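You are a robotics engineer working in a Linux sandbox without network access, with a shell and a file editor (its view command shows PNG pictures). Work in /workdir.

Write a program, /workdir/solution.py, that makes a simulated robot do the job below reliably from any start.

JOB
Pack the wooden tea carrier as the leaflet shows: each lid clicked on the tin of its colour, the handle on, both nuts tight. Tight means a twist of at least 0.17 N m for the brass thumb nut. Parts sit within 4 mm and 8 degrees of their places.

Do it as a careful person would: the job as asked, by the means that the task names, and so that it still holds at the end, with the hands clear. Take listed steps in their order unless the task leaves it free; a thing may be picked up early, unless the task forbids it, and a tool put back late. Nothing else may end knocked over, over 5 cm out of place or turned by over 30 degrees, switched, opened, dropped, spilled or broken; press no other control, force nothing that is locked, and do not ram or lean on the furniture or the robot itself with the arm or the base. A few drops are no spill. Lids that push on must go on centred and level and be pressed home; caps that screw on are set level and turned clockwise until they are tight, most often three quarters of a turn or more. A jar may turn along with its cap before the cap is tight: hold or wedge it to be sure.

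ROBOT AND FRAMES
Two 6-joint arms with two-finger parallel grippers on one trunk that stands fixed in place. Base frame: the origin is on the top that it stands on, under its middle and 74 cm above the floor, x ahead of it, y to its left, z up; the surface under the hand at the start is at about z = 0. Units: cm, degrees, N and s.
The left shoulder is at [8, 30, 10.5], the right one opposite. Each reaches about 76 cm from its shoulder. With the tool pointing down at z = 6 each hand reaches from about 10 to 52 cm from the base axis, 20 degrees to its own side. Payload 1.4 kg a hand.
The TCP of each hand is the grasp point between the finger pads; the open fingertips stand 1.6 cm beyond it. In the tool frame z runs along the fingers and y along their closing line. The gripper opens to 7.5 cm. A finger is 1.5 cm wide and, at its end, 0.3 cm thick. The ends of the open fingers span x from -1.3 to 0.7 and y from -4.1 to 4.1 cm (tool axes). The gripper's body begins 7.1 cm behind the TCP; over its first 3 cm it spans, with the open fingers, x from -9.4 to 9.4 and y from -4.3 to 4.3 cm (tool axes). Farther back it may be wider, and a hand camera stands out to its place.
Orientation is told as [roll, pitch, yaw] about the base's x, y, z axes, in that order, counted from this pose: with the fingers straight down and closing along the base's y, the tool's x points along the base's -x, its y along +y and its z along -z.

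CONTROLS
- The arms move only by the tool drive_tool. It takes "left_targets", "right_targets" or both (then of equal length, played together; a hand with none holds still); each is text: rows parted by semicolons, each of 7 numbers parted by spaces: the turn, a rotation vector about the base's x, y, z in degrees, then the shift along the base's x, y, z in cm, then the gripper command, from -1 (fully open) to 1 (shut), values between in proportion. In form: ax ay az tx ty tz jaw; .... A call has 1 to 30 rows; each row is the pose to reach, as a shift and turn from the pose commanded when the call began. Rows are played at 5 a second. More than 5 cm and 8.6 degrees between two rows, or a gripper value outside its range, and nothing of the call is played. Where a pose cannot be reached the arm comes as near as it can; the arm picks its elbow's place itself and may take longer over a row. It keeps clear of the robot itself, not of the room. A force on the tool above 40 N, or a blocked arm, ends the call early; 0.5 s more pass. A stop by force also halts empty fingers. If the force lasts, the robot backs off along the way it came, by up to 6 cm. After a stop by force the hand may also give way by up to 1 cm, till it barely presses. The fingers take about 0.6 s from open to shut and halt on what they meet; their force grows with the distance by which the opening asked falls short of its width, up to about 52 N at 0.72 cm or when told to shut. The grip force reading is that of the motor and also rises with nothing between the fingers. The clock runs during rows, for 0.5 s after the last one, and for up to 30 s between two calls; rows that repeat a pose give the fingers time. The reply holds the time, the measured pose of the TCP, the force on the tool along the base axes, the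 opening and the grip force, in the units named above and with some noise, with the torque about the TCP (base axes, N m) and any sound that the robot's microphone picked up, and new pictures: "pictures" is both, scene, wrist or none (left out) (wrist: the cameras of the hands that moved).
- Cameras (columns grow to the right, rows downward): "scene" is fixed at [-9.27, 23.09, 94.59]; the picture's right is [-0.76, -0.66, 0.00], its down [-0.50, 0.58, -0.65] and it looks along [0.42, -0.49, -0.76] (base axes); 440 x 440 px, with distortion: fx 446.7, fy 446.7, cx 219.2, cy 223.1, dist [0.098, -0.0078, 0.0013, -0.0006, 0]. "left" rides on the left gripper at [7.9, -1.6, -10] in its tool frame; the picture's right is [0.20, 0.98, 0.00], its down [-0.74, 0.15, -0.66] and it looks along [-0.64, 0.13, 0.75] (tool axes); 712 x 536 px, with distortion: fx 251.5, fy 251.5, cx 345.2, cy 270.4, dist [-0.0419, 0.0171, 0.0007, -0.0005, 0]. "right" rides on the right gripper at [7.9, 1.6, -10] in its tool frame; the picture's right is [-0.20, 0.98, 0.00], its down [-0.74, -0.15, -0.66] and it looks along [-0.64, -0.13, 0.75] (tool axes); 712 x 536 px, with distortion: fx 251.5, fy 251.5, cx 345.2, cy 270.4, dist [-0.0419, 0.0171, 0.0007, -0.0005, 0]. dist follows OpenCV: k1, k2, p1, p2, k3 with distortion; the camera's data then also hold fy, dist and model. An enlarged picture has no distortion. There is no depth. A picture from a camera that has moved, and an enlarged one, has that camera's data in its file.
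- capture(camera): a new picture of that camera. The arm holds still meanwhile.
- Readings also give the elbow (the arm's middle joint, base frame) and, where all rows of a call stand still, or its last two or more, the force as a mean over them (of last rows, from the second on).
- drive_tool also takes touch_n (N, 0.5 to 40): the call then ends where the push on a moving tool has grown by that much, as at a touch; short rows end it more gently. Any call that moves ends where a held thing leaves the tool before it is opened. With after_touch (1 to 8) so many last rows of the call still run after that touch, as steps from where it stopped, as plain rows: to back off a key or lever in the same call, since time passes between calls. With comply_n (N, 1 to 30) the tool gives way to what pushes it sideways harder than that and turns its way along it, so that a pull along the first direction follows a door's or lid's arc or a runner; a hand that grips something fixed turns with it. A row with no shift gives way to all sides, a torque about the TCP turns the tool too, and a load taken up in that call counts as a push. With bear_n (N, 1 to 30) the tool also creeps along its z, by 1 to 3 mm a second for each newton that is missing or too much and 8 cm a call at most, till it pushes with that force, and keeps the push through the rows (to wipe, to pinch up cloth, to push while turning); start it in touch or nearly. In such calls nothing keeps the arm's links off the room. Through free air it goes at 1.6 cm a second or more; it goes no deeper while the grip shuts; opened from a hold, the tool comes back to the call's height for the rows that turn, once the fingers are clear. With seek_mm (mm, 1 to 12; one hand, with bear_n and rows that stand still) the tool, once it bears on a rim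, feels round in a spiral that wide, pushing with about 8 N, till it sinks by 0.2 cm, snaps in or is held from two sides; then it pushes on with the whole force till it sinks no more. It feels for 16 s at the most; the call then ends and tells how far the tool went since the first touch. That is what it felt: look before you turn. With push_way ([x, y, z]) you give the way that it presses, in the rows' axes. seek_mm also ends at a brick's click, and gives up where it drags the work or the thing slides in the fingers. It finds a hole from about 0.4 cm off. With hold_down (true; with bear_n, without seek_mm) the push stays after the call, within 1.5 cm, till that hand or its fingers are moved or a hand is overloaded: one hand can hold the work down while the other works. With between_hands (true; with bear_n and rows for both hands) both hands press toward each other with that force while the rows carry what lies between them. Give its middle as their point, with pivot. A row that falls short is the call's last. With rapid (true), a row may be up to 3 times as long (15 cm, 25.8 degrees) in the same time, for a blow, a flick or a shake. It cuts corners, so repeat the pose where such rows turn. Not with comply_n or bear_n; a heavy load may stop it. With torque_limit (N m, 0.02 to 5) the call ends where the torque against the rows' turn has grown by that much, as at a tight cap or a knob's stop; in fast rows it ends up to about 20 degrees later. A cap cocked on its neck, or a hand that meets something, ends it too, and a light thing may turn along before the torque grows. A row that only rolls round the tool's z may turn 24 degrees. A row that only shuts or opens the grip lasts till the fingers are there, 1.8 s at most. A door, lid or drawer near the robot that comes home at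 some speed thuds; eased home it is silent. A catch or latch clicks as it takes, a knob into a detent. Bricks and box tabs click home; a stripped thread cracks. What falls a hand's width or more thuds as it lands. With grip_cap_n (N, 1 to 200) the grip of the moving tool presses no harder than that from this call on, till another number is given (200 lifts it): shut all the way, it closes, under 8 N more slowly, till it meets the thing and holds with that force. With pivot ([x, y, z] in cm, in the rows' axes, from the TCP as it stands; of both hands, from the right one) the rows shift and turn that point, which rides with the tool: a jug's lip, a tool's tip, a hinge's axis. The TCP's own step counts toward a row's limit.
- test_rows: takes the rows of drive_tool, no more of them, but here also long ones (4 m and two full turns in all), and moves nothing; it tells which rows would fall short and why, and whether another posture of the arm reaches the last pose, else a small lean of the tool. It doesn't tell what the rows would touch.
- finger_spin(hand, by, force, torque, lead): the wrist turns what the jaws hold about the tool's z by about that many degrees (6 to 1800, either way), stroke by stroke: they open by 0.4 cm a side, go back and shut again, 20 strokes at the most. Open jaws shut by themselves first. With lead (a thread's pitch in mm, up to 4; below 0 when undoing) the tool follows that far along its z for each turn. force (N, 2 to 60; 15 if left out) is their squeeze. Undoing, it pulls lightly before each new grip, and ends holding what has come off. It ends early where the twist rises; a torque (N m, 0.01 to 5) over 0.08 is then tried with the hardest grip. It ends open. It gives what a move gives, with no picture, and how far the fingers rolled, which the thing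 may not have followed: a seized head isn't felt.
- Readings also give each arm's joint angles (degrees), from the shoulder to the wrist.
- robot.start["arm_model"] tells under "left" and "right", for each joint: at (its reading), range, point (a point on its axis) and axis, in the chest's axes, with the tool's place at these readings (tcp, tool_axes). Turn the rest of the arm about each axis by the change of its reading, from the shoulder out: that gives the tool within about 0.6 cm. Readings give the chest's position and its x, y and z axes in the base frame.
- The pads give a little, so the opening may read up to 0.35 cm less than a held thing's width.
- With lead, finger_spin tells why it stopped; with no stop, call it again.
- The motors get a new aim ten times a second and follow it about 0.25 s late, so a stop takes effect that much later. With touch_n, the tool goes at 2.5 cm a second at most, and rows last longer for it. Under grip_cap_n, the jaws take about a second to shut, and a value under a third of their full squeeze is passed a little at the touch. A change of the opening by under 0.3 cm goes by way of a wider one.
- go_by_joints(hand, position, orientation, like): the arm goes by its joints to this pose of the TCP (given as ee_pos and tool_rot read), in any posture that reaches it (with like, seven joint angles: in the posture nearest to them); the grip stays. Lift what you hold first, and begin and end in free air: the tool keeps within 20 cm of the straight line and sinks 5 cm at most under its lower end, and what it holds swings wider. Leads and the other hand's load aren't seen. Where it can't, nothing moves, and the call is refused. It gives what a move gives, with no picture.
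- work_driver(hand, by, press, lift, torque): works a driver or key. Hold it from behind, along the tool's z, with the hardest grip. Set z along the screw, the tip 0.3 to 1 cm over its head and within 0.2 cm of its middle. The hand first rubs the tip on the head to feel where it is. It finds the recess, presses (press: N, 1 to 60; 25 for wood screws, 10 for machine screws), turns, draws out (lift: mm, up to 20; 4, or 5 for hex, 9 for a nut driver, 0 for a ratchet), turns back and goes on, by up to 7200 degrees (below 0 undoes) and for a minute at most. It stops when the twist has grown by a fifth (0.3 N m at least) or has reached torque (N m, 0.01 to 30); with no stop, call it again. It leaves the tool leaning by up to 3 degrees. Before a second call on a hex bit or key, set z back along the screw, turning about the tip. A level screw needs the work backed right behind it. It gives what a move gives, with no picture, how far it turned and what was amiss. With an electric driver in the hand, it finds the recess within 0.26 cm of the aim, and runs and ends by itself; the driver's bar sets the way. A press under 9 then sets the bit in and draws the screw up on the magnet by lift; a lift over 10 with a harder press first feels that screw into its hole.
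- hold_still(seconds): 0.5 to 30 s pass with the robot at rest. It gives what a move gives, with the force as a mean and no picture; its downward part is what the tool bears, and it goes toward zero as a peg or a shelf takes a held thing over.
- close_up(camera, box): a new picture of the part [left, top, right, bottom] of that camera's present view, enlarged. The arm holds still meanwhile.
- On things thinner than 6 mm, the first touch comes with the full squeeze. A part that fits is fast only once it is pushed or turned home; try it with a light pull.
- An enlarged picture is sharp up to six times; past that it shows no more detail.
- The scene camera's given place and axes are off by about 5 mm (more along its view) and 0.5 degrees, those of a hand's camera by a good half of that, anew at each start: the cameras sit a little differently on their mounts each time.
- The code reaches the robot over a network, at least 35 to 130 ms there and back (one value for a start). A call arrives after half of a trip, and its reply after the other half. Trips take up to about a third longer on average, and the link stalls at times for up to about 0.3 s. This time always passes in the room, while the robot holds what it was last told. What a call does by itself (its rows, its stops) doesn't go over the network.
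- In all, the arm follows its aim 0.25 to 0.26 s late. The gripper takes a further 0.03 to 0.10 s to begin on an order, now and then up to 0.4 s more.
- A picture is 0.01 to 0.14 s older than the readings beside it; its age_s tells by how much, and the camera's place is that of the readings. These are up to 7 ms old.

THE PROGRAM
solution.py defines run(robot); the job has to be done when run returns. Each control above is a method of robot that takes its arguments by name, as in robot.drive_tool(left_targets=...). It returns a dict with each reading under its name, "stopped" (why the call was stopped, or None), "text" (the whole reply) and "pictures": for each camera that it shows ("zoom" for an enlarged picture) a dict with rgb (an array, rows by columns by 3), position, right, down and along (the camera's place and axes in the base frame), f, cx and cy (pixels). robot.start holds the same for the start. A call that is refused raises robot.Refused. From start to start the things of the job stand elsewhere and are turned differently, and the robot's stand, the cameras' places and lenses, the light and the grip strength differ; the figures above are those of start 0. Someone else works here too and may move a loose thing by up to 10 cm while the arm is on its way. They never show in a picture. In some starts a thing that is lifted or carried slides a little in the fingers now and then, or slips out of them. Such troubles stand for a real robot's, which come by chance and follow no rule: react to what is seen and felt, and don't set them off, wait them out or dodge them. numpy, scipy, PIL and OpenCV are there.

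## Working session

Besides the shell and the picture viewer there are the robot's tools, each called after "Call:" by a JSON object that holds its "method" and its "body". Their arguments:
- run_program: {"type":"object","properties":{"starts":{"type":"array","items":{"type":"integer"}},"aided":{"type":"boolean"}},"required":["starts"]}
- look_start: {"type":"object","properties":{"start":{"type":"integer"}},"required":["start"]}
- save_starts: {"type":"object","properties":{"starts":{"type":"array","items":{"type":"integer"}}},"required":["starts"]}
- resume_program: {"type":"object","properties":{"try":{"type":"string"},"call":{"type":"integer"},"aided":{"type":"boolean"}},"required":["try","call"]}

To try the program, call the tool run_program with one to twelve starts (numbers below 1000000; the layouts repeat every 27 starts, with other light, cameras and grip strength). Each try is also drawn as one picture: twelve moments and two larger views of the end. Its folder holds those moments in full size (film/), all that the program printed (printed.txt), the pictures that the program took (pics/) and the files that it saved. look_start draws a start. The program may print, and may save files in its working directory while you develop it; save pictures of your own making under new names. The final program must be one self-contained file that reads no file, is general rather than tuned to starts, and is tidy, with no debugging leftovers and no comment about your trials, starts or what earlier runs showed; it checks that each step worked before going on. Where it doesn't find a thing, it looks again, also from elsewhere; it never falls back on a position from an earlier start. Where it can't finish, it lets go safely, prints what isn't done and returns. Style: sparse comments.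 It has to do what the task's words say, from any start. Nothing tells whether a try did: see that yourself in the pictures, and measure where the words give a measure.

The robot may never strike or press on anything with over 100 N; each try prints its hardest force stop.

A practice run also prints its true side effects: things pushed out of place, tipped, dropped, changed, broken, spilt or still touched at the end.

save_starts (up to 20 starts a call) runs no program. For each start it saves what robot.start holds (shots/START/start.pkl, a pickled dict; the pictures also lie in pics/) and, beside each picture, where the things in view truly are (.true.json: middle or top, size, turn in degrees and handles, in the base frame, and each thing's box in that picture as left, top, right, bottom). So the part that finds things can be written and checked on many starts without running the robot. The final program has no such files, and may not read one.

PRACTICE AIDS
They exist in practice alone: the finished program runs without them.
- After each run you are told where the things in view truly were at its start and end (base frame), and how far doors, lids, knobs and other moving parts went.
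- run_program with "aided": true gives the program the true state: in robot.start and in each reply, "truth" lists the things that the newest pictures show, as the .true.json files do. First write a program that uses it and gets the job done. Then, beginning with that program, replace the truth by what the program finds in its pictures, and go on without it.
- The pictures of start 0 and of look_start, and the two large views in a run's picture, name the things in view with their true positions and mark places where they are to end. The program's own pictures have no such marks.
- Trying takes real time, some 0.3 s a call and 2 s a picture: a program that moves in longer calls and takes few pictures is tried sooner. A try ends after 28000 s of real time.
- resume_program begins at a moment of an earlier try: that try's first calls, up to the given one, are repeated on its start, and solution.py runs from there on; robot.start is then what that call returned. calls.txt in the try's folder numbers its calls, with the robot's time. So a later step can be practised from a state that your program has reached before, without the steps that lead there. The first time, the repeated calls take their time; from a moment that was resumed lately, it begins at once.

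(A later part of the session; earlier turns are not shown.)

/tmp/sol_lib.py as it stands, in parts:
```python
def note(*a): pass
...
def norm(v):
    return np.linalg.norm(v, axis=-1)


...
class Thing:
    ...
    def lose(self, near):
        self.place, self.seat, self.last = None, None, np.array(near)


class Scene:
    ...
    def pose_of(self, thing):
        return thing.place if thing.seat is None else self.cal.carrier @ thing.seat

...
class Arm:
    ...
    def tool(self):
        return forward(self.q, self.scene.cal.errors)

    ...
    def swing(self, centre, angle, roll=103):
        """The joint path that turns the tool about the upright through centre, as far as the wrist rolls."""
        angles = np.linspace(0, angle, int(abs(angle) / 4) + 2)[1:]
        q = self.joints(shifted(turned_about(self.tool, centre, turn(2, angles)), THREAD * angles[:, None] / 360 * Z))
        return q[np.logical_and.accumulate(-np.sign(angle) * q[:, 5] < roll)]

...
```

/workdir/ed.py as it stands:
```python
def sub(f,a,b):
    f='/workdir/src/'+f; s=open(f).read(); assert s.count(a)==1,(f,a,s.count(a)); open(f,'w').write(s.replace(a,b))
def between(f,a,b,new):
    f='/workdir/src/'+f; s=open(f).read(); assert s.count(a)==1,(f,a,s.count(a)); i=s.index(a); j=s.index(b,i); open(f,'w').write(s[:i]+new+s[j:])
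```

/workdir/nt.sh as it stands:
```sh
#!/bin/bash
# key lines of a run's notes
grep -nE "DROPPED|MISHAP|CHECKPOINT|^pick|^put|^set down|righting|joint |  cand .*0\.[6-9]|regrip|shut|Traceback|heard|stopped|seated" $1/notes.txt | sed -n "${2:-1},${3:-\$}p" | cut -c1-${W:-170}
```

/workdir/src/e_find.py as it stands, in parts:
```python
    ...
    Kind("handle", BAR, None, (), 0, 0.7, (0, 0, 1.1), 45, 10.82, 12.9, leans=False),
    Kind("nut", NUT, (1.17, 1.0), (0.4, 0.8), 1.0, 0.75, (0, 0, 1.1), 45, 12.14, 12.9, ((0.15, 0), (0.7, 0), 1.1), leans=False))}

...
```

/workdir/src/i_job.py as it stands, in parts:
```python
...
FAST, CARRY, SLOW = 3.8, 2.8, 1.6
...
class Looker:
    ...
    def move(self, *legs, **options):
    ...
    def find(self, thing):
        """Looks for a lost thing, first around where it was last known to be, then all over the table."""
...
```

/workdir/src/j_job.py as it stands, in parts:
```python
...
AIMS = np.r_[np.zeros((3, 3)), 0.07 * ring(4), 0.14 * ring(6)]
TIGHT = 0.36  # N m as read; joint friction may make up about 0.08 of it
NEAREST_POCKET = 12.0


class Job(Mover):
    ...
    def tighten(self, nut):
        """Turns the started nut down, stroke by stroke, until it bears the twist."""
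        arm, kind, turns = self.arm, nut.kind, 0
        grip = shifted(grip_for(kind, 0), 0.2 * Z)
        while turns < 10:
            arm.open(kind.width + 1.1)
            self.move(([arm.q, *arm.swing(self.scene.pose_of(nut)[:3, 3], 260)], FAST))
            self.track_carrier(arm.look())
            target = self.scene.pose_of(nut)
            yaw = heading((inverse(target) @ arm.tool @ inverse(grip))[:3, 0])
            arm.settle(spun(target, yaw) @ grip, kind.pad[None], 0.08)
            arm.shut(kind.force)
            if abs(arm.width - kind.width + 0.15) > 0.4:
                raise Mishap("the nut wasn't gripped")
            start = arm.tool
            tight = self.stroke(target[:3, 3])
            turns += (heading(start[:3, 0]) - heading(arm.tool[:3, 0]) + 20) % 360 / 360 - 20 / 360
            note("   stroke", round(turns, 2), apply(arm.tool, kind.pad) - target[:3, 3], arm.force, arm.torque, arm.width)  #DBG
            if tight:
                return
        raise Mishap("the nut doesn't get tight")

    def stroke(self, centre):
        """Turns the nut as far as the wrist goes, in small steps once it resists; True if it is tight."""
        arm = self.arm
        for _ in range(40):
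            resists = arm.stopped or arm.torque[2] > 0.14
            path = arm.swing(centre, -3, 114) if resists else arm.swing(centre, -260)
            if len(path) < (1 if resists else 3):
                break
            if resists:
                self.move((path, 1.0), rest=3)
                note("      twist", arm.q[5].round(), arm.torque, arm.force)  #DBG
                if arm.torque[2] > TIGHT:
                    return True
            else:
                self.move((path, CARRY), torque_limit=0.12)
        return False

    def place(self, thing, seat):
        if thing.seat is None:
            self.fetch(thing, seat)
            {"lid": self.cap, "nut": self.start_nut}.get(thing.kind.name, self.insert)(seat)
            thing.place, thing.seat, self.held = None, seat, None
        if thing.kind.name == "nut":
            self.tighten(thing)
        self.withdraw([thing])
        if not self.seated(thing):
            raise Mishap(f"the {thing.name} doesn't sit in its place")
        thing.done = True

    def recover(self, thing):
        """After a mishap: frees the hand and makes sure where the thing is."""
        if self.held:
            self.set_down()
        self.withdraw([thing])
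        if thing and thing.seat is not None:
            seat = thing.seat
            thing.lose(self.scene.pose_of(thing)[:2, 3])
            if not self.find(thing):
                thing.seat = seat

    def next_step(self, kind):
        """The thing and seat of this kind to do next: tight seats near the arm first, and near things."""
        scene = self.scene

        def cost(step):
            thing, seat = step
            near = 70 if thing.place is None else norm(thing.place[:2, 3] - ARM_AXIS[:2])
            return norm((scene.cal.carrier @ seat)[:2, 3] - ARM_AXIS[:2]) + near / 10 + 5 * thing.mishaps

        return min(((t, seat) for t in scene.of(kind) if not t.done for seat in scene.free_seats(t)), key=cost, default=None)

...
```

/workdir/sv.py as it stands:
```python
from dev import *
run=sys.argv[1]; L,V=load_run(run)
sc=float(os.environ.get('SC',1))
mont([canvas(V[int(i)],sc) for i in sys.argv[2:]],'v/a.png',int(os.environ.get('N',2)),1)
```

```bash
cd /workdir && python3 - <<'E'
from ed import *
sub('e_find.py','(0, 0, 1.1), 45, 12.14','(0, 0, 1.1), 200, 12.14')
sub('j_job.py','''TIGHT = 0.36  # N m as read; joint friction may make up about 0.08 of it
NEAREST_POCKET = 12.0
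''','''TIGHT, SNUG = 0.36, 0.27  # N m as read; joint friction may make up about 0.08 of it
NEAREST_POCKET = 12.0


def is_tight(twists):
    """One firm reading will do, or many lesser ones: then the fingers slide on the nut."""
    return any(twist > TIGHT for twist in twists) or sum(twist > SNUG for twist in twists) >= 10
''')
sub('j_job.py',"arm, kind, turns = self.arm, nut.kind, 0","arm, kind, turns, twists = self.arm, nut.kind, 0, []")
sub('j_job.py',"tight = self.stroke(target[:3, 3])","self.stroke(target[:3, 3], twists)")
sub('j_job.py',"            if tight:\n","            if is_tight(twists):\n")
between('j_job.py','    def stroke(self','    def place(','''    def stroke(self, centre, twists):
        """Turns the nut as far as the wrist goes; once it resists, in small steps whose twist is noted."""
        arm = self.arm
        for _ in range(40):
            resists = arm.stopped or arm.torque[2] > 0.14
            path = arm.swing(centre, -3, 114) if resists else arm.swing(centre, -260)
            if len(path) < (1 if resists else 3) or is_tight(twists) or norm(arm.tool[:2, 3] - centre[:2]) > 0.55:
                break
            if resists:
                self.move((path, 1.0), rest=3)
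                twists.append(arm.torque[2])
                note("      twist", arm.q[5].round(), arm.torque, arm.force, arm.width, arm.tool[:2, 3] - centre[:2])  #DBG
            else:
                self.move((path, CARRY), torque_limit=0.12)

''')
between('j_job.py','''        if thing and thing.seat is not None:
''','    def next_step','''        if thing and thing.seat is not None:
            seat, T = thing.seat, self.scene.pose_of(thing)
            thing.lose(T[:2, 3])
            fastened = thing.kind.name in ("lid", "nut")
            if not self.find(thing) or (fastened and norm(thing.place[:3, 3] - T[:3, 3]) < 1.5):
                thing.place, thing.seat = None, seat

''')
E
python3 build.py; grep -h "stroke" runs/027*/notes.txt | awk '{gsub(/[\[\]]/," "); d=sqrt($3*$3+$4*$4); if (d>0.25) print}' | head -20
```

```text
   stroke 5.98   0.1  -0.31  0.92   1.8 1.  0.5   -0.05  0.    0.41  2.4
   stroke 4.36   0.04 -0.25  0.85    2.2 -0.1  3.6   -0.02 -0.01  0.04  2.38
   stroke 6.0   0.3  -0.24  0.9    2.7 0.2 2.6    0.09 -0.01  0.41  2.35
   stroke 0.63   0.02 -0.34  0.79    2.7 -3.   4.    0.06 0.34 0.07  2.39
   stroke 5.94   0.25 -0.09  0.85    1.2  1.4 -0.5    0.06 -0.04  0.42  2.38
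   stroke 6.32   0.54 -1.68  0.7    3.1 0.4 2.3    0.    0.02 -0.02  0.0
   stroke 6.42  -0.35 -0.18  0.94   -0.1 -1.6 -0.5   -0.05  0.12  0.37  2.38
```

```bash
cd /workdir && python3 - <<'E'
from ed import *
sub('j_job.py',"        arm, kind, turns, twists = self.arm, nut.kind, 0, []\n","        arm, kind, twists = self.arm, nut.kind, []\n        turns = 0  #DBG\n")
sub('j_job.py',"        while turns < 10:\n","        for _ in range(16):\n")
sub('j_job.py',"            start = arm.tool\n","            start = arm.tool  #DBG\n")
sub('j_job.py',"/ 360 - 20 / 360\n","/ 360 - 20 / 360  #DBG\n")
E
python3 build.py
```

```text
(no output)
```

Call:
{"method": "run_program", "body": {"starts": [96,97,98,99,100,101]}}

```text
start 96: the program ran to its end; ended at 1588 s after 767 calls; force stops 0; side effects: none; picture: runs/028_start96/film.png
truly, at the start (base frame, cm): wooden tea carrier middle [24.5, -35.0, 6.5], turned -92.0 degrees; tea glass middle [38.6, -25.4, 3.8], turned -23.0 degrees; tea glass middle [54.1, -25.4, 3.8], turned -57.0 degrees; tea glass middle [40.4, -43.5, 3.8], turned 11.0 degrees; tea glass middle [46.2, -17.5, 3.8], turned -73.0 degrees; tea glass middle [44.4, -56.3, 3.8], turned 36.0 degrees; tea glass middle [37.3, -36.4, 3.8], turned -3.0 degrees; red tin middle [14.0, -64.6, 2.9], turned 176.0 degrees; blue tin middle [6.4, -46.7, 2.9], turned 83.0 degrees; green tin middle [27.9, -75.6, 2.9], turned 97.0 degrees; yellow tin middle [36.1, -56.8, 2.9], turned -108.0 degrees; tea infuser middle [35.1, -64.8, 3.9], turned -163.0 degrees; wooden handle bar middle [23.9, -13.2, 0.7], turned 5.0 degrees; red lid middle [48.4, -45.5, 0.6], turned 46.0 degrees; blue lid middle [21.8, -57.7, 0.6], turned 166.0 degrees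; green lid middle [50.0, -72.6, 0.6], turned 153.0 degrees
truly, at the end (base frame, cm): wooden tea carrier middle [24.5, -35.2, 6.5], turned -92.0 degrees; tea glass middle [28.6, -35.5, 4.6], turned -15.0 degrees; tea glass middle [28.8, -29.2, 4.6], turned -156.0 degrees; tea glass middle [29.0, -23.0, 4.6], turned 92.0 degrees; tea glass middle [20.4, -35.2, 4.6], turned -180.0 degrees; tea glass middle [20.6, -22.7, 4.6], turned 94.0 degrees; tea glass middle [20.7, -28.8, 4.6], turned 108.0 degrees; red tin middle [20.2, -41.3, 3.7], turned -161.0 degrees; blue tin middle [28.3, -41.4, 3.7], turned -68.0 degrees; green tin middle [19.9, -47.4, 3.7], turned -33.0 degrees; yellow tin middle [28.2, -47.8, 3.7], turned -117.0 degrees; tea infuser middle [24.5, -32.1, 4.7], turned -96.0 degrees; wooden handle bar middle [24.4, -35.2, 11.4], turned -92.0 degrees; red lid middle [20.2, -41.3, 6.4], turned 14.0 degrees; blue lid middle [28.3, -41.4, 6.4], turned -45.0 degrees; green lid middle [19.9, -47.4, 6.4], turned 137.0 degrees
the glass has swung in the fingers
the glass isn't where it was
the carrier is packed
calls 768 shots 162 cpu 255

start 97: the program ran to its end; ended at 1591 s after 746 calls; force stops 0; side effects: none; picture: runs/028_start97/film.png
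truly, at the start (base frame, cm): wooden tea carrier middle [24.1, -29.9, 6.5], turned -79.0 degrees; tea glass middle [42.8, -18.4, 3.8], turned -4.0 degrees; tea glass middle [50.3, -39.5, 3.8], turned 88.0 degrees; tea glass middle [39.4, -33.7, 3.8], turned 15.0 degrees; tea glass middle [42.9, -51.2, 3.8], turned -165.0 degrees; tea glass middle [56.5, -23.0, 3.8], turned 169.0 degrees; tea glass middle [53.5, -6.9, 3.8], turned -67.0 degrees; red tin middle [34.0, -53.0, 2.9], turned 29.0 degrees; blue tin middle [42.1, -63.4, 2.9], turned -173.0 degrees; green tin middle [16.0, -53.3, 2.9], turned 74.0 degrees; yellow tin middle [30.8, -61.5, 2.9], turned 95.0 degrees; tea infuser middle [27.6, -53.9, 3.9], turned 107.0 degrees; wooden handle bar middle [36.2, -5.7, 0.7], turned 15.0 degrees; red lid middle [50.2, -49.5, 0.6], turned -90.0 degrees; blue lid middle [54.9, -59.7, 0.6], turned -38.0 degrees; green lid middle [58.6, -49.4, 0.6], turned 101.0 degrees
truly, at the end (base frame, cm): wooden tea carrier middle [24.6, -29.9, 6.5], turned -80.0 degrees; tea glass middle [20.7, -30.7, 4.6], turned -92.0 degrees; tea glass middle [27.5, -23.2, 4.6], turned -167.0 degrees; tea glass middle [19.5, -24.6, 4.6], turned 78.0 degrees; tea glass middle [18.4, -18.5, 4.6], turned 46.0 degrees; tea glass middle [28.8, -29.3, 4.6], turned -6.0 degrees; tea glass middle [26.5, -17.1, 4.6], turned -37.0 degrees; red tin middle [21.7, -36.8, 3.7], turned 71.0 degrees; blue tin middle [29.7, -35.3, 3.7], turned 77.0 degrees; green tin middle [22.8, -42.9, 3.7], turned 62.0 degrees; yellow tin middle [30.8, -41.4, 3.7], turned 79.0 degrees; tea infuser middle [24.0, -26.8, 4.7], turned 79.0 degrees; wooden handle bar middle [24.6, -29.9, 11.4], turned -80.0 degrees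; red lid middle [21.7, -36.8, 6.4], turned -109.0 degrees; blue lid middle [29.7, -35.3, 6.4], turned -110.0 degrees; green lid middle [22.8, -42.9, 6.4], turned 67.0 degrees
the glass doesn't sit in its place
the place of the glass can't be reached
the place of the glass can't be reached
the place of the glass can't be reached
the carrier is packed
calls 747 shots 166 cpu 326

start 98: the program ran to its end; ended at 1425 s after 708 calls; force stops 0; side effects: none; picture: runs/028_start98/film.png
truly, at the start (base frame, cm): wooden tea carrier middle [29.0, -30.5, 6.5], turned -90.0 degrees; tea glass middle [57.5, -33.7, 3.8], turned -90.0 degrees; tea glass middle [53.5, -20.8, 3.8], turned 7.0 degrees; tea glass middle [31.3, -51.9, 3.8], turned 27.0 degrees; tea glass middle [38.4, -4.6, 3.8], turned 3.0 degrees; tea glass middle [47.4, -29.8, 3.8], turned 117.0 degrees; tea glass middle [56.9, -56.4, 3.8], turned -86.0 degrees; red tin middle [42.2, -40.6, 2.9], turned 163.0 degrees; blue tin middle [30.8, -69.1, 2.9], turned 109.0 degrees; green tin middle [49.5, -45.9, 2.9], turned 100.0 degrees; yellow tin middle [23.4, -69.3, 2.9], turned 94.0 degrees; tea infuser middle [56.0, -40.3, 3.9], turned 75.0 degrees; wooden handle bar middle [29.5, -10.7, 0.7], turned 4.0 degrees; red lid middle [39.7, -72.0, 0.6], turned -121.0 degrees; blue lid middle [44.8, -54.6, 0.6], turned 27.0 degrees; green lid middle [23.3, -56.6, 0.6], turned 87.0 degrees
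truly, at the end (base frame, cm): wooden tea carrier middle [29.1, -30.5, 6.5], turned -91.0 degrees; tea glass middle [33.2, -24.5, 4.6], turned -151.0 degrees; tea glass middle [33.2, -30.7, 4.6], turned -17.0 degrees; tea glass middle [25.0, -30.4, 4.6], turned 79.0 degrees; tea glass middle [25.1, -24.1, 4.6], turned 18.0 degrees; tea glass middle [25.2, -18.0, 4.6], turned -127.0 degrees; tea glass middle [33.4, -18.1, 4.6], turned 45.0 degrees; red tin middle [25.0, -36.6, 3.7], turned -85.0 degrees; blue tin middle [33.2, -36.6, 3.7], turned -131.0 degrees; green tin middle [24.8, -42.7, 3.7], turned -43.0 degrees; yellow tin middle [33.1, -42.9, 3.7], turned 138.0 degrees; tea infuser middle [29.1, -27.3, 4.7], turned 176.0 degrees; wooden handle bar middle [29.1, -30.4, 11.4], turned 89.0 degrees; red lid middle [25.0, -36.6, 6.4], turned -99.0 degrees; blue lid middle [33.2, -36.6, 6.4], turned 177.0 degrees; green lid middle [24.8, -42.7, 6.4], turned 33.0 degrees
the carrier is packed
calls 709 shots 153 cpu 220

start 99: the program ran to its end; ended at 1464 s after 719 calls; force stops 0; side effects: none; picture: runs/028_start99/film.png
truly, at the start (base frame, cm): wooden tea carrier middle [29.0, -30.5, 6.5], turned -90.0 degrees; tea glass middle [41.1, -50.5, 3.8], turned 149.0 degrees; tea glass middle [49.1, -15.2, 3.8], turned 158.0 degrees; tea glass middle [48.3, -29.2, 3.8], turned 84.0 degrees; tea glass middle [50.8, -38.9, 3.8], turned -100.0 degrees; tea glass middle [61.8, -7.7, 3.8], turned 73.0 degrees; tea glass middle [40.4, -34.0, 3.8], turned -176.0 degrees; red tin middle [25.9, -66.9, 2.9], turned 177.0 degrees; blue tin middle [26.8, -54.3, 2.9], turned -112.0 degrees; green tin middle [11.2, -41.7, 2.9], turned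 -47.0 degrees; yellow tin middle [41.0, -63.4, 2.9], turned -141.0 degrees; tea infuser middle [44.3, -39.8, 3.9], turned -33.0 degrees; wooden handle bar middle [31.8, -10.3, 0.7], turned 6.0 degrees; red lid middle [49.9, -59.8, 0.6], turned -178.0 degrees; blue lid middle [49.5, -49.1, 0.6], turned -51.0 degrees; green lid middle [14.9, -57.7, 0.6], turned 124.0 degrees
truly, at the end (base frame, cm): wooden tea carrier middle [29.0, -30.6, 6.5], turned -90.0 degrees; tea glass middle [24.9, -24.5, 4.6], turned -85.0 degrees; tea glass middle [33.1, -24.5, 4.6], turned 82.0 degrees; tea glass middle [24.8, -18.2, 4.6], turned -89.0 degrees; tea glass middle [32.9, -30.7, 4.6], turned 5.0 degrees; tea glass middle [33.2, -18.2, 4.6], turned 96.0 degrees; tea glass middle [25.0, -30.5, 4.6], turned -169.0 degrees; red tin middle [24.8, -36.9, 3.7], turned -86.0 degrees; blue tin middle [33.0, -36.8, 3.7], turned 30.0 degrees; green tin middle [24.8, -43.0, 3.7], turned -115.0 degrees; yellow tin middle [33.0, -43.1, 3.7], turned -142.0 degrees; tea infuser middle [28.9, -27.4, 4.7], turned 57.0 degrees; wooden handle bar middle [29.0, -30.7, 11.4], turned -91.0 degrees; red lid middle [24.8, -36.9, 6.4], turned 69.0 degrees; blue lid middle [33.0, -36.8, 6.4], turned 144.0 degrees; green lid middle [24.8, -43.0, 6.4], turned 101.0 degrees
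the carrier is packed
calls 720 shots 153 cpu 224

start 100: the program ran to its end; ended at 301 s after 113 calls; force stops 0; side effects: none; picture: runs/028_start100/film.png
truly, at the start (base frame, cm): wooden tea carrier middle [28.2, -30.3, 6.5], turned -88.0 degrees; tea glass middle [46.2, -36.6, 3.8], turned -106.0 degrees; tea glass middle [42.8, -54.1, 3.8], turned -5.0 degrees; tea glass middle [15.3, -42.7, 3.8], turned -2.0 degrees; tea glass middle [57.4, -8.9, 3.8], turned -3.0 degrees; tea glass middle [57.4, -26.3, 3.8], turned -108.0 degrees; tea glass middle [52.2, -46.3, 3.8], turned -60.0 degrees; red tin middle [36.8, -71.9, 2.9], turned 63.0 degrees; blue tin middle [31.8, -52.3, 2.9], turned 177.0 degrees; green tin middle [28.2, -70.9, 2.9], turned 132.0 degrees; yellow tin middle [17.8, -61.3, 2.9], turned 148.0 degrees; tea infuser middle [54.9, -56.1, 3.9], turned -37.0 degrees; wooden handle bar middle [28.5, -8.9, 0.7], turned -6.0 degrees; red lid middle [41.3, -63.6, 0.6], turned 178.0 degrees; blue lid middle [45.4, -23.5, 0.6], turned -110.0 degrees; green lid middle [27.8, -62.1, 0.6], turned -163.0 degrees
truly, at the end (base frame, cm): wooden tea carrier middle [28.2, -30.3, 6.5], turned -88.0 degrees; tea glass middle [46.2, -36.6, 3.8], turned -106.0 degrees; tea glass middle [42.8, -54.1, 3.8], turned -5.0 degrees; tea glass middle [15.3, -42.7, 3.8], turned -2.0 degrees; tea glass middle [57.4, -8.9, 3.8], turned -3.0 degrees; tea glass middle [57.4, -26.3, 3.8], turned -108.0 degrees; tea glass middle [52.2, -46.3, 3.8], turned -60.0 degrees; red tin middle [36.8, -71.9, 2.9], turned 63.0 degrees; blue tin middle [31.8, -52.3, 2.9], turned 177.0 degrees; green tin middle [28.2, -70.9, 2.9], turned 132.0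 degrees; yellow tin middle [17.8, -61.3, 2.9], turned 148.0 degrees; tea infuser middle [20.6, -52.2, 1.3], turned -99.0 degrees; wooden handle bar middle [6.8, -57.2, 0.7], turned -85.0 degrees; red lid middle [41.3, -63.6, 0.6], turned 178.0 degrees; blue lid middle [45.4, -23.5, 0.6], turned -110.0 degrees; green lid middle [27.8, -62.1, 0.6], turned -163.0 degrees
the infuser slipped out
the infuser can't be reached
the infuser can't be reached
the infuser can't be reached
the infuser can't be reached
the infuser can't be reached
too many tries have failed
not done: red tin, green tin, blue tin, yellow tin, red lid, green lid, blue lid, yellow lid, glass, glass, glass, glass, glass, glass, infuser, handle, nut, nut
calls 114 shots 33 cpu 133

start 101: the program ran to its end; ended at 1450 s after 695 calls; force stops 0; side effects: none; picture: runs/028_start101/film.png
truly, at the start (base frame, cm): wooden tea carrier middle [22.6, -24.0, 6.5], turned -89.0 degrees; tea glass middle [36.1, -11.8, 3.8], turned 1.0 degrees; tea glass middle [43.5, -16.3, 3.8], turned 158.0 degrees; tea glass middle [52.5, -18.7, 3.8], turned 115.0 degrees; tea glass middle [43.5, -35.8, 3.8], turned -172.0 degrees; tea glass middle [52.9, -30.5, 3.8], turned -60.0 degrees; tea glass middle [36.9, -27.8, 3.8], turned 70.0 degrees; red tin middle [53.2, -53.2, 2.9], turned 142.0 degrees; blue tin middle [22.0, -61.6, 2.9], turned 56.0 degrees; green tin middle [35.4, -41.4, 2.9], turned -5.0 degrees; yellow tin middle [16.3, -51.2, 2.9], turned 106.0 degrees; tea infuser middle [55.0, -9.8, 3.9], turned 50.0 degrees; wooden handle bar middle [28.5, -5.0, 0.7], turned 0.0 degrees; red lid middle [53.3, -44.7, 0.6], turned -100.0 degrees; blue lid middle [34.1, -60.4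, 0.6], turned 163.0 degrees; green lid middle [43.9, -51.8, 0.6], turned 134.0 degrees
truly, at the end (base frame, cm): wooden tea carrier middle [24.4, -23.9, 6.5], turned -84.0 degrees; tea glass middle [19.6, -18.2, 4.6], turned 88.0 degrees; tea glass middle [28.6, -23.6, 4.6], turned 147.0 degrees; tea glass middle [27.2, -11.1, 4.6], turned -98.0 degrees; tea glass middle [19.0, -12.0, 4.6], turned -62.0 degrees; tea glass middle [27.7, -17.3, 4.6], turned 162.0 degrees; tea glass middle [20.3, -24.4, 4.6], turned 75.0 degrees; red tin middle [20.9, -30.5, 3.7], turned 140.0 degrees; blue tin middle [29.0, -29.7, 3.7], turned 159.0 degrees; green tin middle [21.5, -36.8, 3.7], turned -53.0 degrees; yellow tin middle [29.8, -35.9, 3.7], turned 141.0 degrees; tea infuser middle [24.0, -20.8, 4.7], turned -106.0 degrees; wooden handle bar middle [24.4, -23.9, 11.4], turned 95.0 degrees; red lid middle [20.9, -30.5, 6.4], turned -27.0 degrees; blue lid middle [29.0, -29.7, 6.4], turned -87.0 degrees; green lid middle [21.5, -36.8, 6.4], turned 78.0 degrees
the carrier is packed
calls 696 shots 152 cpu 219
```

```bash
cd /workdir; W=260 ./nt.sh runs/028_start100 | tail -n +19; echo; grep -n -B32 -A60 "MISHAP the glass doesn't sit" runs/028_start97/notes.txt | grep -vE "peak|settle|  end " | cut -c1-200
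```

```text
162:   cand nut [ 54.95 -65.08   0.  ] 0 0 0.85 yellow
163:   cand nut [ 45.06 -15.97   0.  ] 0 0 0.83 yellow
167:   cand nut [-13.61 -40.67   0.  ] 0 0 0.21 None
171:pick handle [30.29 -9.45] cost 0.34 q [ 38.  17. 110.  57.  89.  46.] [38. 11. 84. 87. 89. 46.]
179:   shut 2.31 45.4 [-0.06 -0.03 -0.02 -0.08  0.11 -0.21]
180:set down 0 [0. 0. 0.] 83 0.11
181:put handle cost 0.11 q [-85.  10. 118.  55.  89.   2.] [-85.   4.  91.  87.  89.   2.]
185:put handle cost 0.06 q [-85.   9. 119.  54.  89.   2.] [-85.   4.  91.  87.  89.   2.]
187:   >> call 46 drive_tool t 106.9 [8.55, -53.52, 2.33] [-0.8, -0.7, 1.4] | stopped in row 7 (right hand): TOUCH
188:   >> call 47 drive_tool t 108.2 [8.51, -53.52, 2.34] [1.1, -1.0, 1.3] | stopped in row 3 (right hand): TOUCH
189:CHECKPOINT 0 call 50 done 0
191:pick infuser [ 56.66 -56.66] cost 0.45 q [-27.  47.  59.  41.  90.   4.] [-27.  46.  37.  59.  90.   4.]
203:   shut 2.39 16.6 [ 0.08  0.02 -0.05 -0.12 -0.05  0.02]
204:set down 0 [0. 0. 0.] 200 0.18
205:put infuser cost 0.07 q [-46. -12. 136.  34. 114.  43.] [-45. -15. 112.  61. 114.  43.]
207:   >> call 61 drive_tool t 135.8 [56.02, -55.97, 13.63] [-1.6, 1.3, -1.3] | stopped in row 10 (right hand): the held thing left the tool; the commanded pose is now the measured one
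208:MISHAP the infuser slipped out
209:CHECKPOINT 1 call 63 done 0
220:   joint 0.63 [ 57.54 -57.56   1.11] 92 vote 0
221:   cand infuser [ 57.64 -57.51   1.26] 90 -44 0.81 black
222:   righting [ 0.    0.27  0.91  1.92  9.    9.    9.    9.    9.    9.    9.    9.    9.    9.   10.   10.    9.    9.    9.    9.    9.    9.    9.    9.    9.    2.94  0.91  0.27  0.    0.  ] [ inf  inf  inf  inf  inf  inf  inf  inf  inf  inf  inf  inf  
223:pick infuser [ 57.64 -57.51] cost 8.68 q [-31.  56.  55.  29.  86.  21.] [-38.  50.  37.  43.  82.  16.]
231:   shut 2.4 17.2 [ 0.13 -0.12 -0.01 -0.27 -0.56 -0.05]
232:set down 90 [-3.89  0.    1.31] 200 2.75
233:put infuser cost 0.41 q [-68.  -8. 142.  24.  54. -48.] [-68. -15. 113.  60.  54. -48.]
237:put infuser cost 0.41 q [-68.  -8. 142.  24.  54. -48.] [-68. -15. 113.  59.  54. -47.]
239:   regrip 0.72 29 [-0.13 -0.03  0.33 -0.03 -2.06  0.  ]
240:   >> call 86 drive_tool t 196.9 [22.83, -51.6, 1.79] [-0.1, 0.0, -0.8] | stopped in row 7 (right hand): TOUCH
241:   >> call 87 drive_tool t 198.2 [22.81, -51.69, 1.77] [0.0, 0.2, -0.5] | stopped in row 3 (right hand): TOUCH
242:   >> call 88 drive_tool t 199.5 [22.89, -51.69, 1.77] [0.0, -0.3, 1.5] | stopped in row 3 (right hand): TOUCH
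256:   joint 0.66 [ 31.   -39.08   5.14] 124 vote 0
257:   cand infuser [ 31.03 -39.11   5.14] 124 44 0.67 black
258:   righting [ 9.    9.    9.    9.    9.    9.    9.    9.    9.    9.94 10.   11.35 12.75 14.13 15.46 16.75 16.46 15.6  14.54 13.44 12.3  11.14 10.    9.8   9.    9.    9.    9.    9.    9.    9.    9.  ] [inf inf inf inf inf inf inf inf inf inf inf inf i
259:   righting [ 9.    9.    9.    9.    9.    9.    9.    9.    9.    9.94 10.   11.35 12.75 14.13 15.46 16.75 16.46 15.6  14.54 13.44 12.3  11.14 10.    9.8   9.    9.    9.    9.    9.    9.    9.    9.  ] [inf inf inf inf inf inf inf inf inf inf inf inf i
260:   righting [ 9.    9.    9.    9.    9.    9.    9.    9.    9.    9.94 10.   11.35 12.75 14.13 15.46 16.75 16.46 15.6  14.54 13.44 12.3  11.14 10.    9.8   9.    9.    9.    9.    9.    9.    9.    9.  ] [inf inf inf inf inf inf inf inf inf inf inf inf i
261:   righting [ 9.    9.    9.    9.    9.    9.    9.    9.    9.    9.94 10.   11.35 12.75 14.13 15.46 16.75 16.46 15.6  14.54 13.44 12.3  11.14 10.    9.8   9.    9.    9.    9.    9.    9.    9.    9.  ] [inf inf inf inf inf inf inf inf inf inf inf inf i
262:   righting [ 9.    9.    9.    9.    9.    9.    9.    9.    9.    9.94 10.   11.35 12.75 14.13 15.46 16.75 16.46 15.6  14.54 13.44 12.3  11.14 10.    9.8   9.    9.    9.    9.    9.    9.    9.    9.  ] [inf inf inf inf inf inf inf inf inf inf inf inf i
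263:   righting [ 9.    9.    9.    9.    9.    9.    9.    9.    9.    9.94 10.   11.35 12.75 14.13 15.46 16.75 16.46 15.6  14.54 13.44 12.3  11.14 10.    9.8   9.    9.    9.    9.    9.    9.    9.    9.  ] [inf inf inf inf inf inf inf inf inf inf inf inf i
264:MISHAP the infuser can't be reached
265:CHECKPOINT 2 call 98 done 0
266:   righting [ 9.    9.    9.    9.    9.    9.    9.    9.    9.    9.94 10.   11.35 12.75 14.13 15.46 16.75 16.46 15.6  14.54 13.44 12.3  11.14 10.    9.8   9.    9.    9.    9.    9.    9.    9.    9.  ] [inf inf inf inf inf inf inf inf inf inf inf inf i
267:   righting [ 9.    9.    9.    9.    9.    9.    9.    9.    9.    9.94 10.   11.35 12.75 14.13 15.46 16.75 16.46 15.6  14.54 13.44 12.3  11.14 10.    9.8   9.    9.    9.    9.    9.    9.    9.    9.  ] [inf inf inf inf inf inf inf inf inf inf inf inf i
268:   righting [ 9.    9.    9.    9.    9.    9.    9.    9.    9.    9.94 10.   11.35 12.75 14.13 15.46 16.75 16.46 15.6  14.54 13.44 12.3  11.14 10.    9.8   9.    9.    9.    9.    9.    9.    9.    9.  ] [inf inf inf inf inf inf inf inf inf inf inf inf i
269:   righting [ 9.    9.    9.    9.    9.    9.    9.    9.    9.    9.94 10.   11.35 12.75 14.13 15.46 16.75 16.46 15.6  14.54 13.44 12.3  11.14 10.    9.8   9.    9.    9.    9.    9.    9.    9.    9.  ] [inf inf inf inf inf inf inf inf inf inf inf inf i
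270:   righting [ 9.    9.    9.    9.    9.    9.    9.    9.    9.    9.94 10.   11.35 12.75 14.13 15.46 16.75 16.46 15.6  14.54 13.44 12.3  11.14 10.    9.8   9.    9.    9.    9.    9.    9.    9.    9.  ] [inf inf inf inf inf inf inf inf inf inf inf inf i
271:   righting [ 9.    9.    9.    9.    9.    9.    9.    9.    9.    9.94 10.   11.35 12.75 14.13 15.46 16.75 16.46 15.6  14.54 13.44 12.3  11.14 10.    9.8   9.    9.    9.    9.    9.    9.    9.    9.  ] [inf inf inf inf inf inf inf inf inf inf inf inf i
272:MISHAP the infuser can't be reached
273:CHECKPOINT 3 call 101 done 0
274:   righting [ 9.    9.    9.    9.    9.    9.    9.    9.    9.    9.94 10.   11.35 12.75 14.13 15.46 16.75 16.46 15.6  14.54 13.44 12.3  11.14 10.    9.8   9.    9.    9.    9.    9.    9.    9.    9.  ] [inf inf inf inf inf inf inf inf inf inf inf inf i
275:   righting [ 9.    9.    9.    9.    9.    9.    9.    9.    9.    9.94 10.   11.35 12.75 14.13 15.46 16.75 16.46 15.6  14.54 13.44 12.3  11.14 10.    9.8   9.    9.    9.    9.    9.    9.    9.    9.  ] [inf inf inf inf inf inf inf inf inf inf inf inf i
276:   righting [ 9.    9.    9.    9.    9.    9.    9.    9.    9.    9.94 10.   11.35 12.75 14.13 15.46 16.75 16.46 15.6  14.54 13.44 12.3  11.14 10.    9.8   9.    9.    9.    9.    9.    9.    9.    9.  ] [inf inf inf inf inf inf inf inf inf inf inf inf i
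277:   righting [ 9.    9.    9.    9.    9.    9.    9.    9.    9.    9.94 10.   11.35 12.75 14.13 15.46 16.75 16.46 15.6  14.54 13.44 12.3  11.14 10.    9.8   9.    9.    9.    9.    9.    9.    9.    9.  ] [inf inf inf inf inf inf inf inf inf inf inf inf i
278:   righting [ 9.    9.    9.    9.    9.    9.    9.    9.    9.    9.94 10.   11.35 12.75 14.13 15.46 16.75 16.46 15.6  14.54 13.44 12.3  11.14 10.    9.8   9.    9.    9.    9.    9.    9.    9.    9.  ] [inf inf inf inf inf inf inf inf inf inf inf inf i
279:   righting [ 9.    9.    9.    9.    9.    9.    9.    9.    9.    9.94 10.   11.35 12.75 14.13 15.46 16.75 16.46 15.6  14.54 13.44 12.3  11.14 10.    9.8   9.    9.    9.    9.    9.    9.    9.    9.  ] [inf inf inf inf inf inf inf inf inf inf inf inf i
280:MISHAP the infuser can't be reached
281:CHECKPOINT 4 call 104 done 0
282:   righting [ 9.    9.    9.    9.    9.    9.    9.    9.    9.    9.94 10.   11.35 12.75 14.13 15.46 16.75 16.46 15.6  14.54 13.44 12.3  11.14 10.    9.8   9.    9.    9.    9.    9.    9.    9.    9.  ] [inf inf inf inf inf inf inf inf inf inf inf inf i
283:   righting [ 9.    9.    9.    9.    9.    9.    9.    9.    9.    9.94 10.   11.35 12.75 14.13 15.46 16.75 16.46 15.6  14.54 13.44 12.3  11.14 10.    9.8   9.    9.    9.    9.    9.    9.    9.    9.  ] [inf inf inf inf inf inf inf inf inf inf inf inf i
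284:   righting [ 9.    9.    9.    9.    9.    9.    9.    9.    9.    9.94 10.   11.35 12.75 14.13 15.46 16.75 16.46 15.6  14.54 13.44 12.3  11.14 10.    9.8   9.    9.    9.    9.    9.    9.    9.    9.  ] [inf inf inf inf inf inf inf inf inf inf inf inf i
285:   righting [ 9.    9.    9.    9.    9.    9.    9.    9.    9.    9.94 10.   11.35 12.75 14.13 15.46 16.75 16.46 15.6  14.54 13.44 12.3  11.14 10.    9.8   9.    9.    9.    9.    9.    9.    9.    9.  ] [inf inf inf inf inf inf inf inf inf inf inf inf i
286:   righting [ 9.    9.    9.    9.    9.    9.    9.    9.    9.    9.94 10.   11.35 12.75 14.13 15.46 16.75 16.46 15.6  14.54 13.44 12.3  11.14 10.    9.8   9.    9.    9.    9.    9.    9.    9.    9.  ] [inf inf inf inf inf inf inf inf inf inf inf inf i
287:   righting [ 9.    9.    9.    9.    9.    9.    9.    9.    9.    9.94 10.   11.35 12.75 14.13 15.46 16.75 16.46 15.6  14.54 13.44 12.3  11.14 10.    9.8   9.    9.    9.    9.    9.    9.    9.    9.  ] [inf inf inf inf inf inf inf inf inf inf inf inf i
288:MISHAP the infuser can't be reached
289:CHECKPOINT 5 call 107 done 0
290:   righting [ 9.    9.    9.    9.    9.    9.    9.    9.    9.    9.94 10.   11.35 12.75 14.13 15.46 16.75 16.46 15.6  14.54 13.44 12.3  11.14 10.    9.8   9.    9.    9.    9.    9.    9.    9.    9.  ] [inf inf inf inf inf inf inf inf inf inf inf inf i
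291:   righting [ 9.    9.    9.    9.    9.    9.    9.    9.    9.    9.94 10.   11.35 12.75 14.13 15.46 16.75 16.46 15.6  14.54 13.44 12.3  11.14 10.    9.8   9.    9.    9.    9.    9.    9.    9.    9.  ] [inf inf inf inf inf inf inf inf inf inf inf inf i
292:   righting [ 9.    9.    9.    9.    9.    9.    9.    9.    9.    9.94 10.   11.35 12.75 14.13 15.46 16.75 16.46 15.6  14.54 13.44 12.3  11.14 10.    9.8   9.    9.    9.    9.    9.    9.    9.    9.  ] [inf inf inf inf inf inf inf inf inf inf inf inf i
293:   righting [ 9.    9.    9.    9.    9.    9.    9.    9.    9.    9.94 10.   11.35 12.75 14.13 15.46 16.75 16.46 15.6  14.54 13.44 12.3  11.14 10.    9.8   9.    9.    9.    9.    9.    9.    9.    9.  ] [inf inf inf inf inf inf inf inf inf inf inf inf i
294:   righting [ 9.    9.    9.    9.    9.    9.    9.    9.    9.    9.94 10.   11.35 12.75 14.13 15.46 16.75 16.46 15.6  14.54 13.44 12.3  11.14 10.    9.8   9.    9.    9.    9.    9.    9.    9.    9.  ] [inf inf inf inf inf inf inf inf inf inf inf inf i
295:   righting [ 9.    9.    9.    9.    9.    9.    9.    9.    9.    9.94 10.   11.35 12.75 14.13 15.46 16.75 16.46 15.6  14.54 13.44 12.3  11.14 10.    9.8   9.    9.    9.    9.    9.    9.    9.    9.  ] [inf inf inf inf inf inf inf inf inf inf inf inf i
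296:MISHAP the infuser can't be reached

328-   lower 1.35 [0.04 0.04 1.46] [0.2 0.  0.4]
329-   lower 0.8 [0.09 0.05 1.04] [-0.5  1.5  9.1]
330-   grip #38 0.95 124 [-0.    0.   -0.   -0.06 -0.05  0.  ]
331-   carrier #38 0.93 271 [-0.01 -0.02  0.01  0.01  0.02  0.01] [0.02 0.02 0.02 0.1  0.06 0.14]
334-   lower 1.46 [-0.03 -0.12  1.55] [0.2 1.1 0.2]
335-   lower 0.91 [-0.   -0.04  1.09] [0.4 0.7 4.8]
336-   lower 0.36 [0.26 0.29 0.73] [-1.6  2.1 10.5]
337-   grip #39 0.79 74 [ 0.07  0.14 -0.08 -1.23  1.29  0.  ]
338-   carrier #39 0.92 261 [-0.09 -0.09 -0.04 -0.11  0.17 -0.14] [0.02 0.01 0.02 0.1  0.06 0.14]
339-   inserted [0.22 0.23 0.87] 1.1
340-   carrier #40 0.91 300 [-0.02 -0.02  0.01  0.04  0.01 -0.04] [0.03 0.02 0.04 0.13 0.1  0.17]
341-   seated #40 0.12 16 [ 0.13  0.03  0.08 -0.09 -0.88  0.  ]
342-   cross gap 2.98
343-   carrier #41 0.9 612 [ 0.    0.08 -0.01  0.01  0.03  0.13] [0.03 0.02 0.03 0.1  0.13 0.13]
344-   seated #41 0.12 17 [-0.04  0.04  0.    0.34 -0.21  0.  ]
345-   cross gap 3.0
346-   carrier #42 0.95 290 [-0.02  0.04 -0.05  0.15  0.07  0.  ] [0.03 0.03 0.04 0.14 0.1  0.19]
347-   seated #42 0.16 25 [-0.03  0.03  0.02 -0.93  0.53  0.  ]
348-   cross gap 3.0
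349-   carrier #43 0.86 515 [ 0.03  0.03  0.02 -0.05 -0.1   0.01] [0.05 0.05 0.05 0.11 0.14 0.13]
350-   seated #43 0.12 19 [-0.07 -0.07  0.16 -0.31  0.18 -0.  ]
351-   cross gap 3.0
352-   carrier #44 0.95 477 [ 0.   -0.01 -0.04  0.03  0.06 -0.06] [0.03 0.01 0.03 0.13 0.12 0.14]
353-   seated #44 0.12 18 [-0.08  0.04 -0.08  0.18 -0.63 -0.  ]
354-   cross gap 3.0
355-   carrier #45 0.91 795 [-0.01  0.01 -0.01  0.02 -0.01 -0.01] [0.03 0.02 0.03 0.1  0.12 0.13]
356-   seated #45 0.19 28 [ 0.02 -0.03  0.12  0.72 -0.13  0.  ]
357:MISHAP the glass doesn't sit in its place
358-   cross gap 3.0
359-   cross gap 3.0
360-   cross gap 3.0
389-   cross gap 3.0
390-   cross gap 3.0
391-   cross gap 3.0
```

View /workdir/runs/028_start100/film.png

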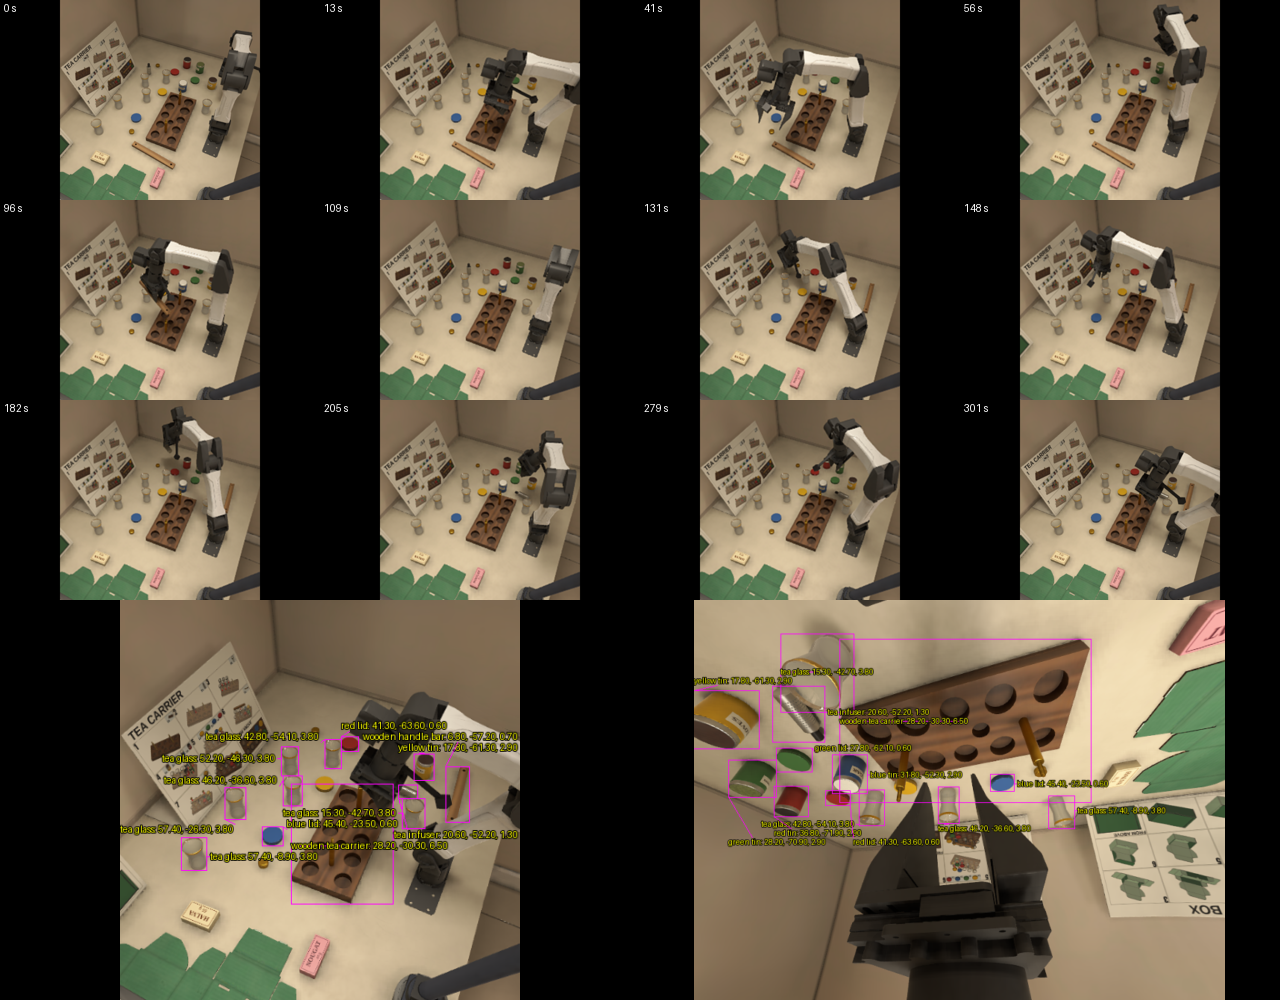

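```bash
cd /workdir && sed -n 243,257p runs/028_start100/notes.txt | cut -c1-150; sed -n '300,339p' runs/028_start97/notes.txt | cut -c1-200;  W=150 ./nt.sh runs/028_start97 | sed -n '/sit in its/,+42p' | grep -v "^[0-9]*:put"; python3 sv.py runs/028_start97 38 39 40 42
```

```text
   cross gap 3.0
   cross gap 3.0
   cross gap 3.0
      peak 0 0.5 [ 22.3  -52.97   1.14] [ 0.98 -0.18  0.05]
      peak 1 0.49 [ 19.19 -63.75   4.44] [-0.12 -0.81 -0.57]
      peak 5 0.46 [ 35.18 -53.85   4.25] [ 0.77 -0.3  -0.56]
      peak 6 0.45 [ 32.63 -43.64   4.06] [ 0.65 -0.38 -0.66]
      peak 12 0.43 [ 33.65 -43.69   3.28] [ 0.84 -0.04 -0.54]
      peak 16 0.41 [ 33.31 -37.06   3.11] [ 0.63  0.5  -0.59]
      peak 17 0.4 [ 32.11 -37.47   3.97] [ 0.63  0.57 -0.53]
      peak 20 0.4 [ 31.55 -37.75   4.81] [ 0.8   0.09 -0.6 ]
      peak 25 0.39 [ 20.8  -63.64   3.88] [ 0.56 -0.56 -0.61]
      peak 37 0.37 [ 30.5  -37.01   6.  ] [ 0.62 -0.29 -0.73]
   joint 0.66 [ 31.   -39.08   5.14] 124 vote 0
   cand infuser [ 31.03 -39.11   5.14] 124 44 0.67 black
      near blue tin 0.79
         end #34 -1 0.12
      near blue lid 0.88
         end #34 -1 0.12
      near yellow lid 0.85
      near glass 0.95
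   locate #35 glass 0.82 [ 0.01  0.04  0.    0.    0.   -0.  ] vote 0
         end #35 1 1.01
         end #35 -1 0.21
      near blue tin 0.78
         end #35 -1 0.05
      near green lid 0.9
         end #35 -1 0.09
      near yellow lid 0.82
      settle [ 0.04  0.06 -0.21] 0.4
      settle [0.04 0.   0.05] 0.5
   shut 4.37 20.1 [-0.02 -0.   -0.1   0.34  0.51 -0.02]
put glass cost 0.32 q [ 59. -20. 131.  68.  90. -57.] [ 58. -21. 111.  86.  90. -58.]
   cross gap 2.0
   grip #36 0.9 115 [ 0.13  0.02 -0.08 -0.48  0.39 -0.  ]
   carrier #36 0.92 318 [ 0.01 -0.01  0.01  0.04 -0.03  0.09] [0.03 0.02 0.04 0.13 0.1  0.16]
put glass cost 0.24 q [ 59. -21. 131.  67.  90. -57.] [ 59. -21. 111.  87.  90. -58.]
   grip #37 0.94 122 [ 0.    0.01  0.01 -0.12 -0.01 -0.  ]
   carrier #37 0.93 278 [-0.01 -0.03  0.02  0.01 -0.06 -0.09] [0.02 0.02 0.03 0.1  0.07 0.14]
      settle [ 0.02 -0.17 -0.93] 0.3
      settle [ 0.08  0.03 -0.05] 0.5
      settle [0.07 0.03 0.06] 0.5
      settle [-0.01  0.01  0.08] 0.6
   lower 1.35 [0.04 0.04 1.46] [0.2 0.  0.4]
   lower 0.8 [0.09 0.05 1.04] [-0.5  1.5  9.1]
   grip #38 0.95 124 [-0.    0.   -0.   -0.06 -0.05  0.  ]
   carrier #38 0.93 271 [-0.01 -0.02  0.01  0.01  0.02  0.01] [0.02 0.02 0.02 0.1  0.06 0.14]
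      settle [-0.2  -0.15  0.12] 0.2
      settle [-0.    0.05 -0.03] 0.4
   lower 1.46 [-0.03 -0.12  1.55] [0.2 1.1 0.2]
   lower 0.91 [-0.   -0.04  1.09] [0.4 0.7 4.8]
   lower 0.36 [0.26 0.29 0.73] [-1.6  2.1 10.5]
   grip #39 0.79 74 [ 0.07  0.14 -0.08 -1.23  1.29  0.  ]
   carrier #39 0.92 261 [-0.09 -0.09 -0.04 -0.11  0.17 -0.14] [0.02 0.01 0.02 0.1  0.06 0.14]
   inserted [0.22 0.23 0.87] 1.1
357:MISHAP the glass doesn't sit in its place
430:   joint 0.57 [ 17.54 -18.9    1.47] 23 vote 0
431:   cand glass [ 17.46 -18.99   1.47] 23 123 0.79 yellow
432:CHECKPOINT 4 call 179 done 3
433:MISHAP the place of the glass can't be reached
434:CHECKPOINT 5 call 180 done 3
435:MISHAP the place of the glass can't be reached
436:CHECKPOINT 6 call 181 done 3
437:MISHAP the place of the glass can't be reached
438:CHECKPOINT 7 call 182 done 3
439:   righting [0.   0.   0.   0.   0.   0.   0.   0.   0.   0.   0.   0.   0.   0.   0.   0.27 0.27 0.27 0.   0.   0.   0.   0.   0.   0.   0.   0. 
440:pick glass [ 17.46 -18.99] cost 1.16 q [ 31. -21. 132.  71.  85.  82.] [ 31. -24. 114.  87.  85.  82.]
446:   shut 4.53 20.0 [-0.07  0.07 -0.1   0.23 -0.03 -0.11]
447:set down 0 [0. 0. 0.] 200 0.72
454:   >> call 201 drive_tool t 430.1 [37.8, -16.54, 6.92] [-5.3, -0.3, -0.9] | stopped in row 7 (right hand): TOUCH
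455:   >> call 202 drive_tool t 431.6 [37.75, -16.43, 6.92] [0.3, 0.1, -0.4] | stopped in row 3 (right hand): TOUCH
456:   >> call 203 drive_tool t 432.9 [37.76, -16.46, 6.92] [0.5, 0.1, 0.9] | stopped in row 3 (right hand): TOUCH
458:pick glass [ 37.24 -16.54] cost 0.17 q [23. 25. 85. 68. 91.  0.] [23. 24. 65. 86. 91.  0.]
475:   shut 4.48 20.1 [ 0.06  0.04  0.06 -0.06  0.1   0.03]
493:   seated #61 0.81 96 [-0.05  0.05 -0.14 -0.05  0.4   0.  ]
494:CHECKPOINT 8 call 227 done 4
496:pick glass [ 49.63 -39.22] cost 0.76 q [-17.  45.  54.  79.  91.  73.] [-17.  38.  44.  86.  91.  73.]
508:   shut 4.51 15.6 [ 0.03  0.02 -0.13 -0.17  0.26  0.01]
512:   regrip 0.7 94 [ 0.22 -0.39  0.02  1.3   1.91  0.07]
528:   seated #67 0.9 105 [ 0.1  -0.05  0.07  0.42 -0.83  0.  ]
529:CHECKPOINT 9 call 250 done 5
531:pick glass [ 55.84 -22.71] cost 0.99 q [  15.   50.   47.   78.   98. -112.] [  15.   44.   37.   85.   98. -112.]
548:   shut 4.41 18.9 [-0.04  0.    0.04 -0.05 -0.    0.33]
567:   seated #73 0.95 110 [ 0.13 -0.14 -0.04 -0.26  0.29 -0.  ]
568:CHECKPOINT 10 call 274 done 6
570:pick glass [52.65 -6.68] cost 0.39 q [26. 47. 51. 56. 89. -3.] [26. 45. 35. 68. 89. -3.]
575:   shut 4.46 19.2 [ 0.04  0.08  0.16 -0.15  0.26 -0.11]
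593:   seated #79 0.89 104 [ 0.04 -0.13  0.01 -0.41  0.07 -0.  ]
```

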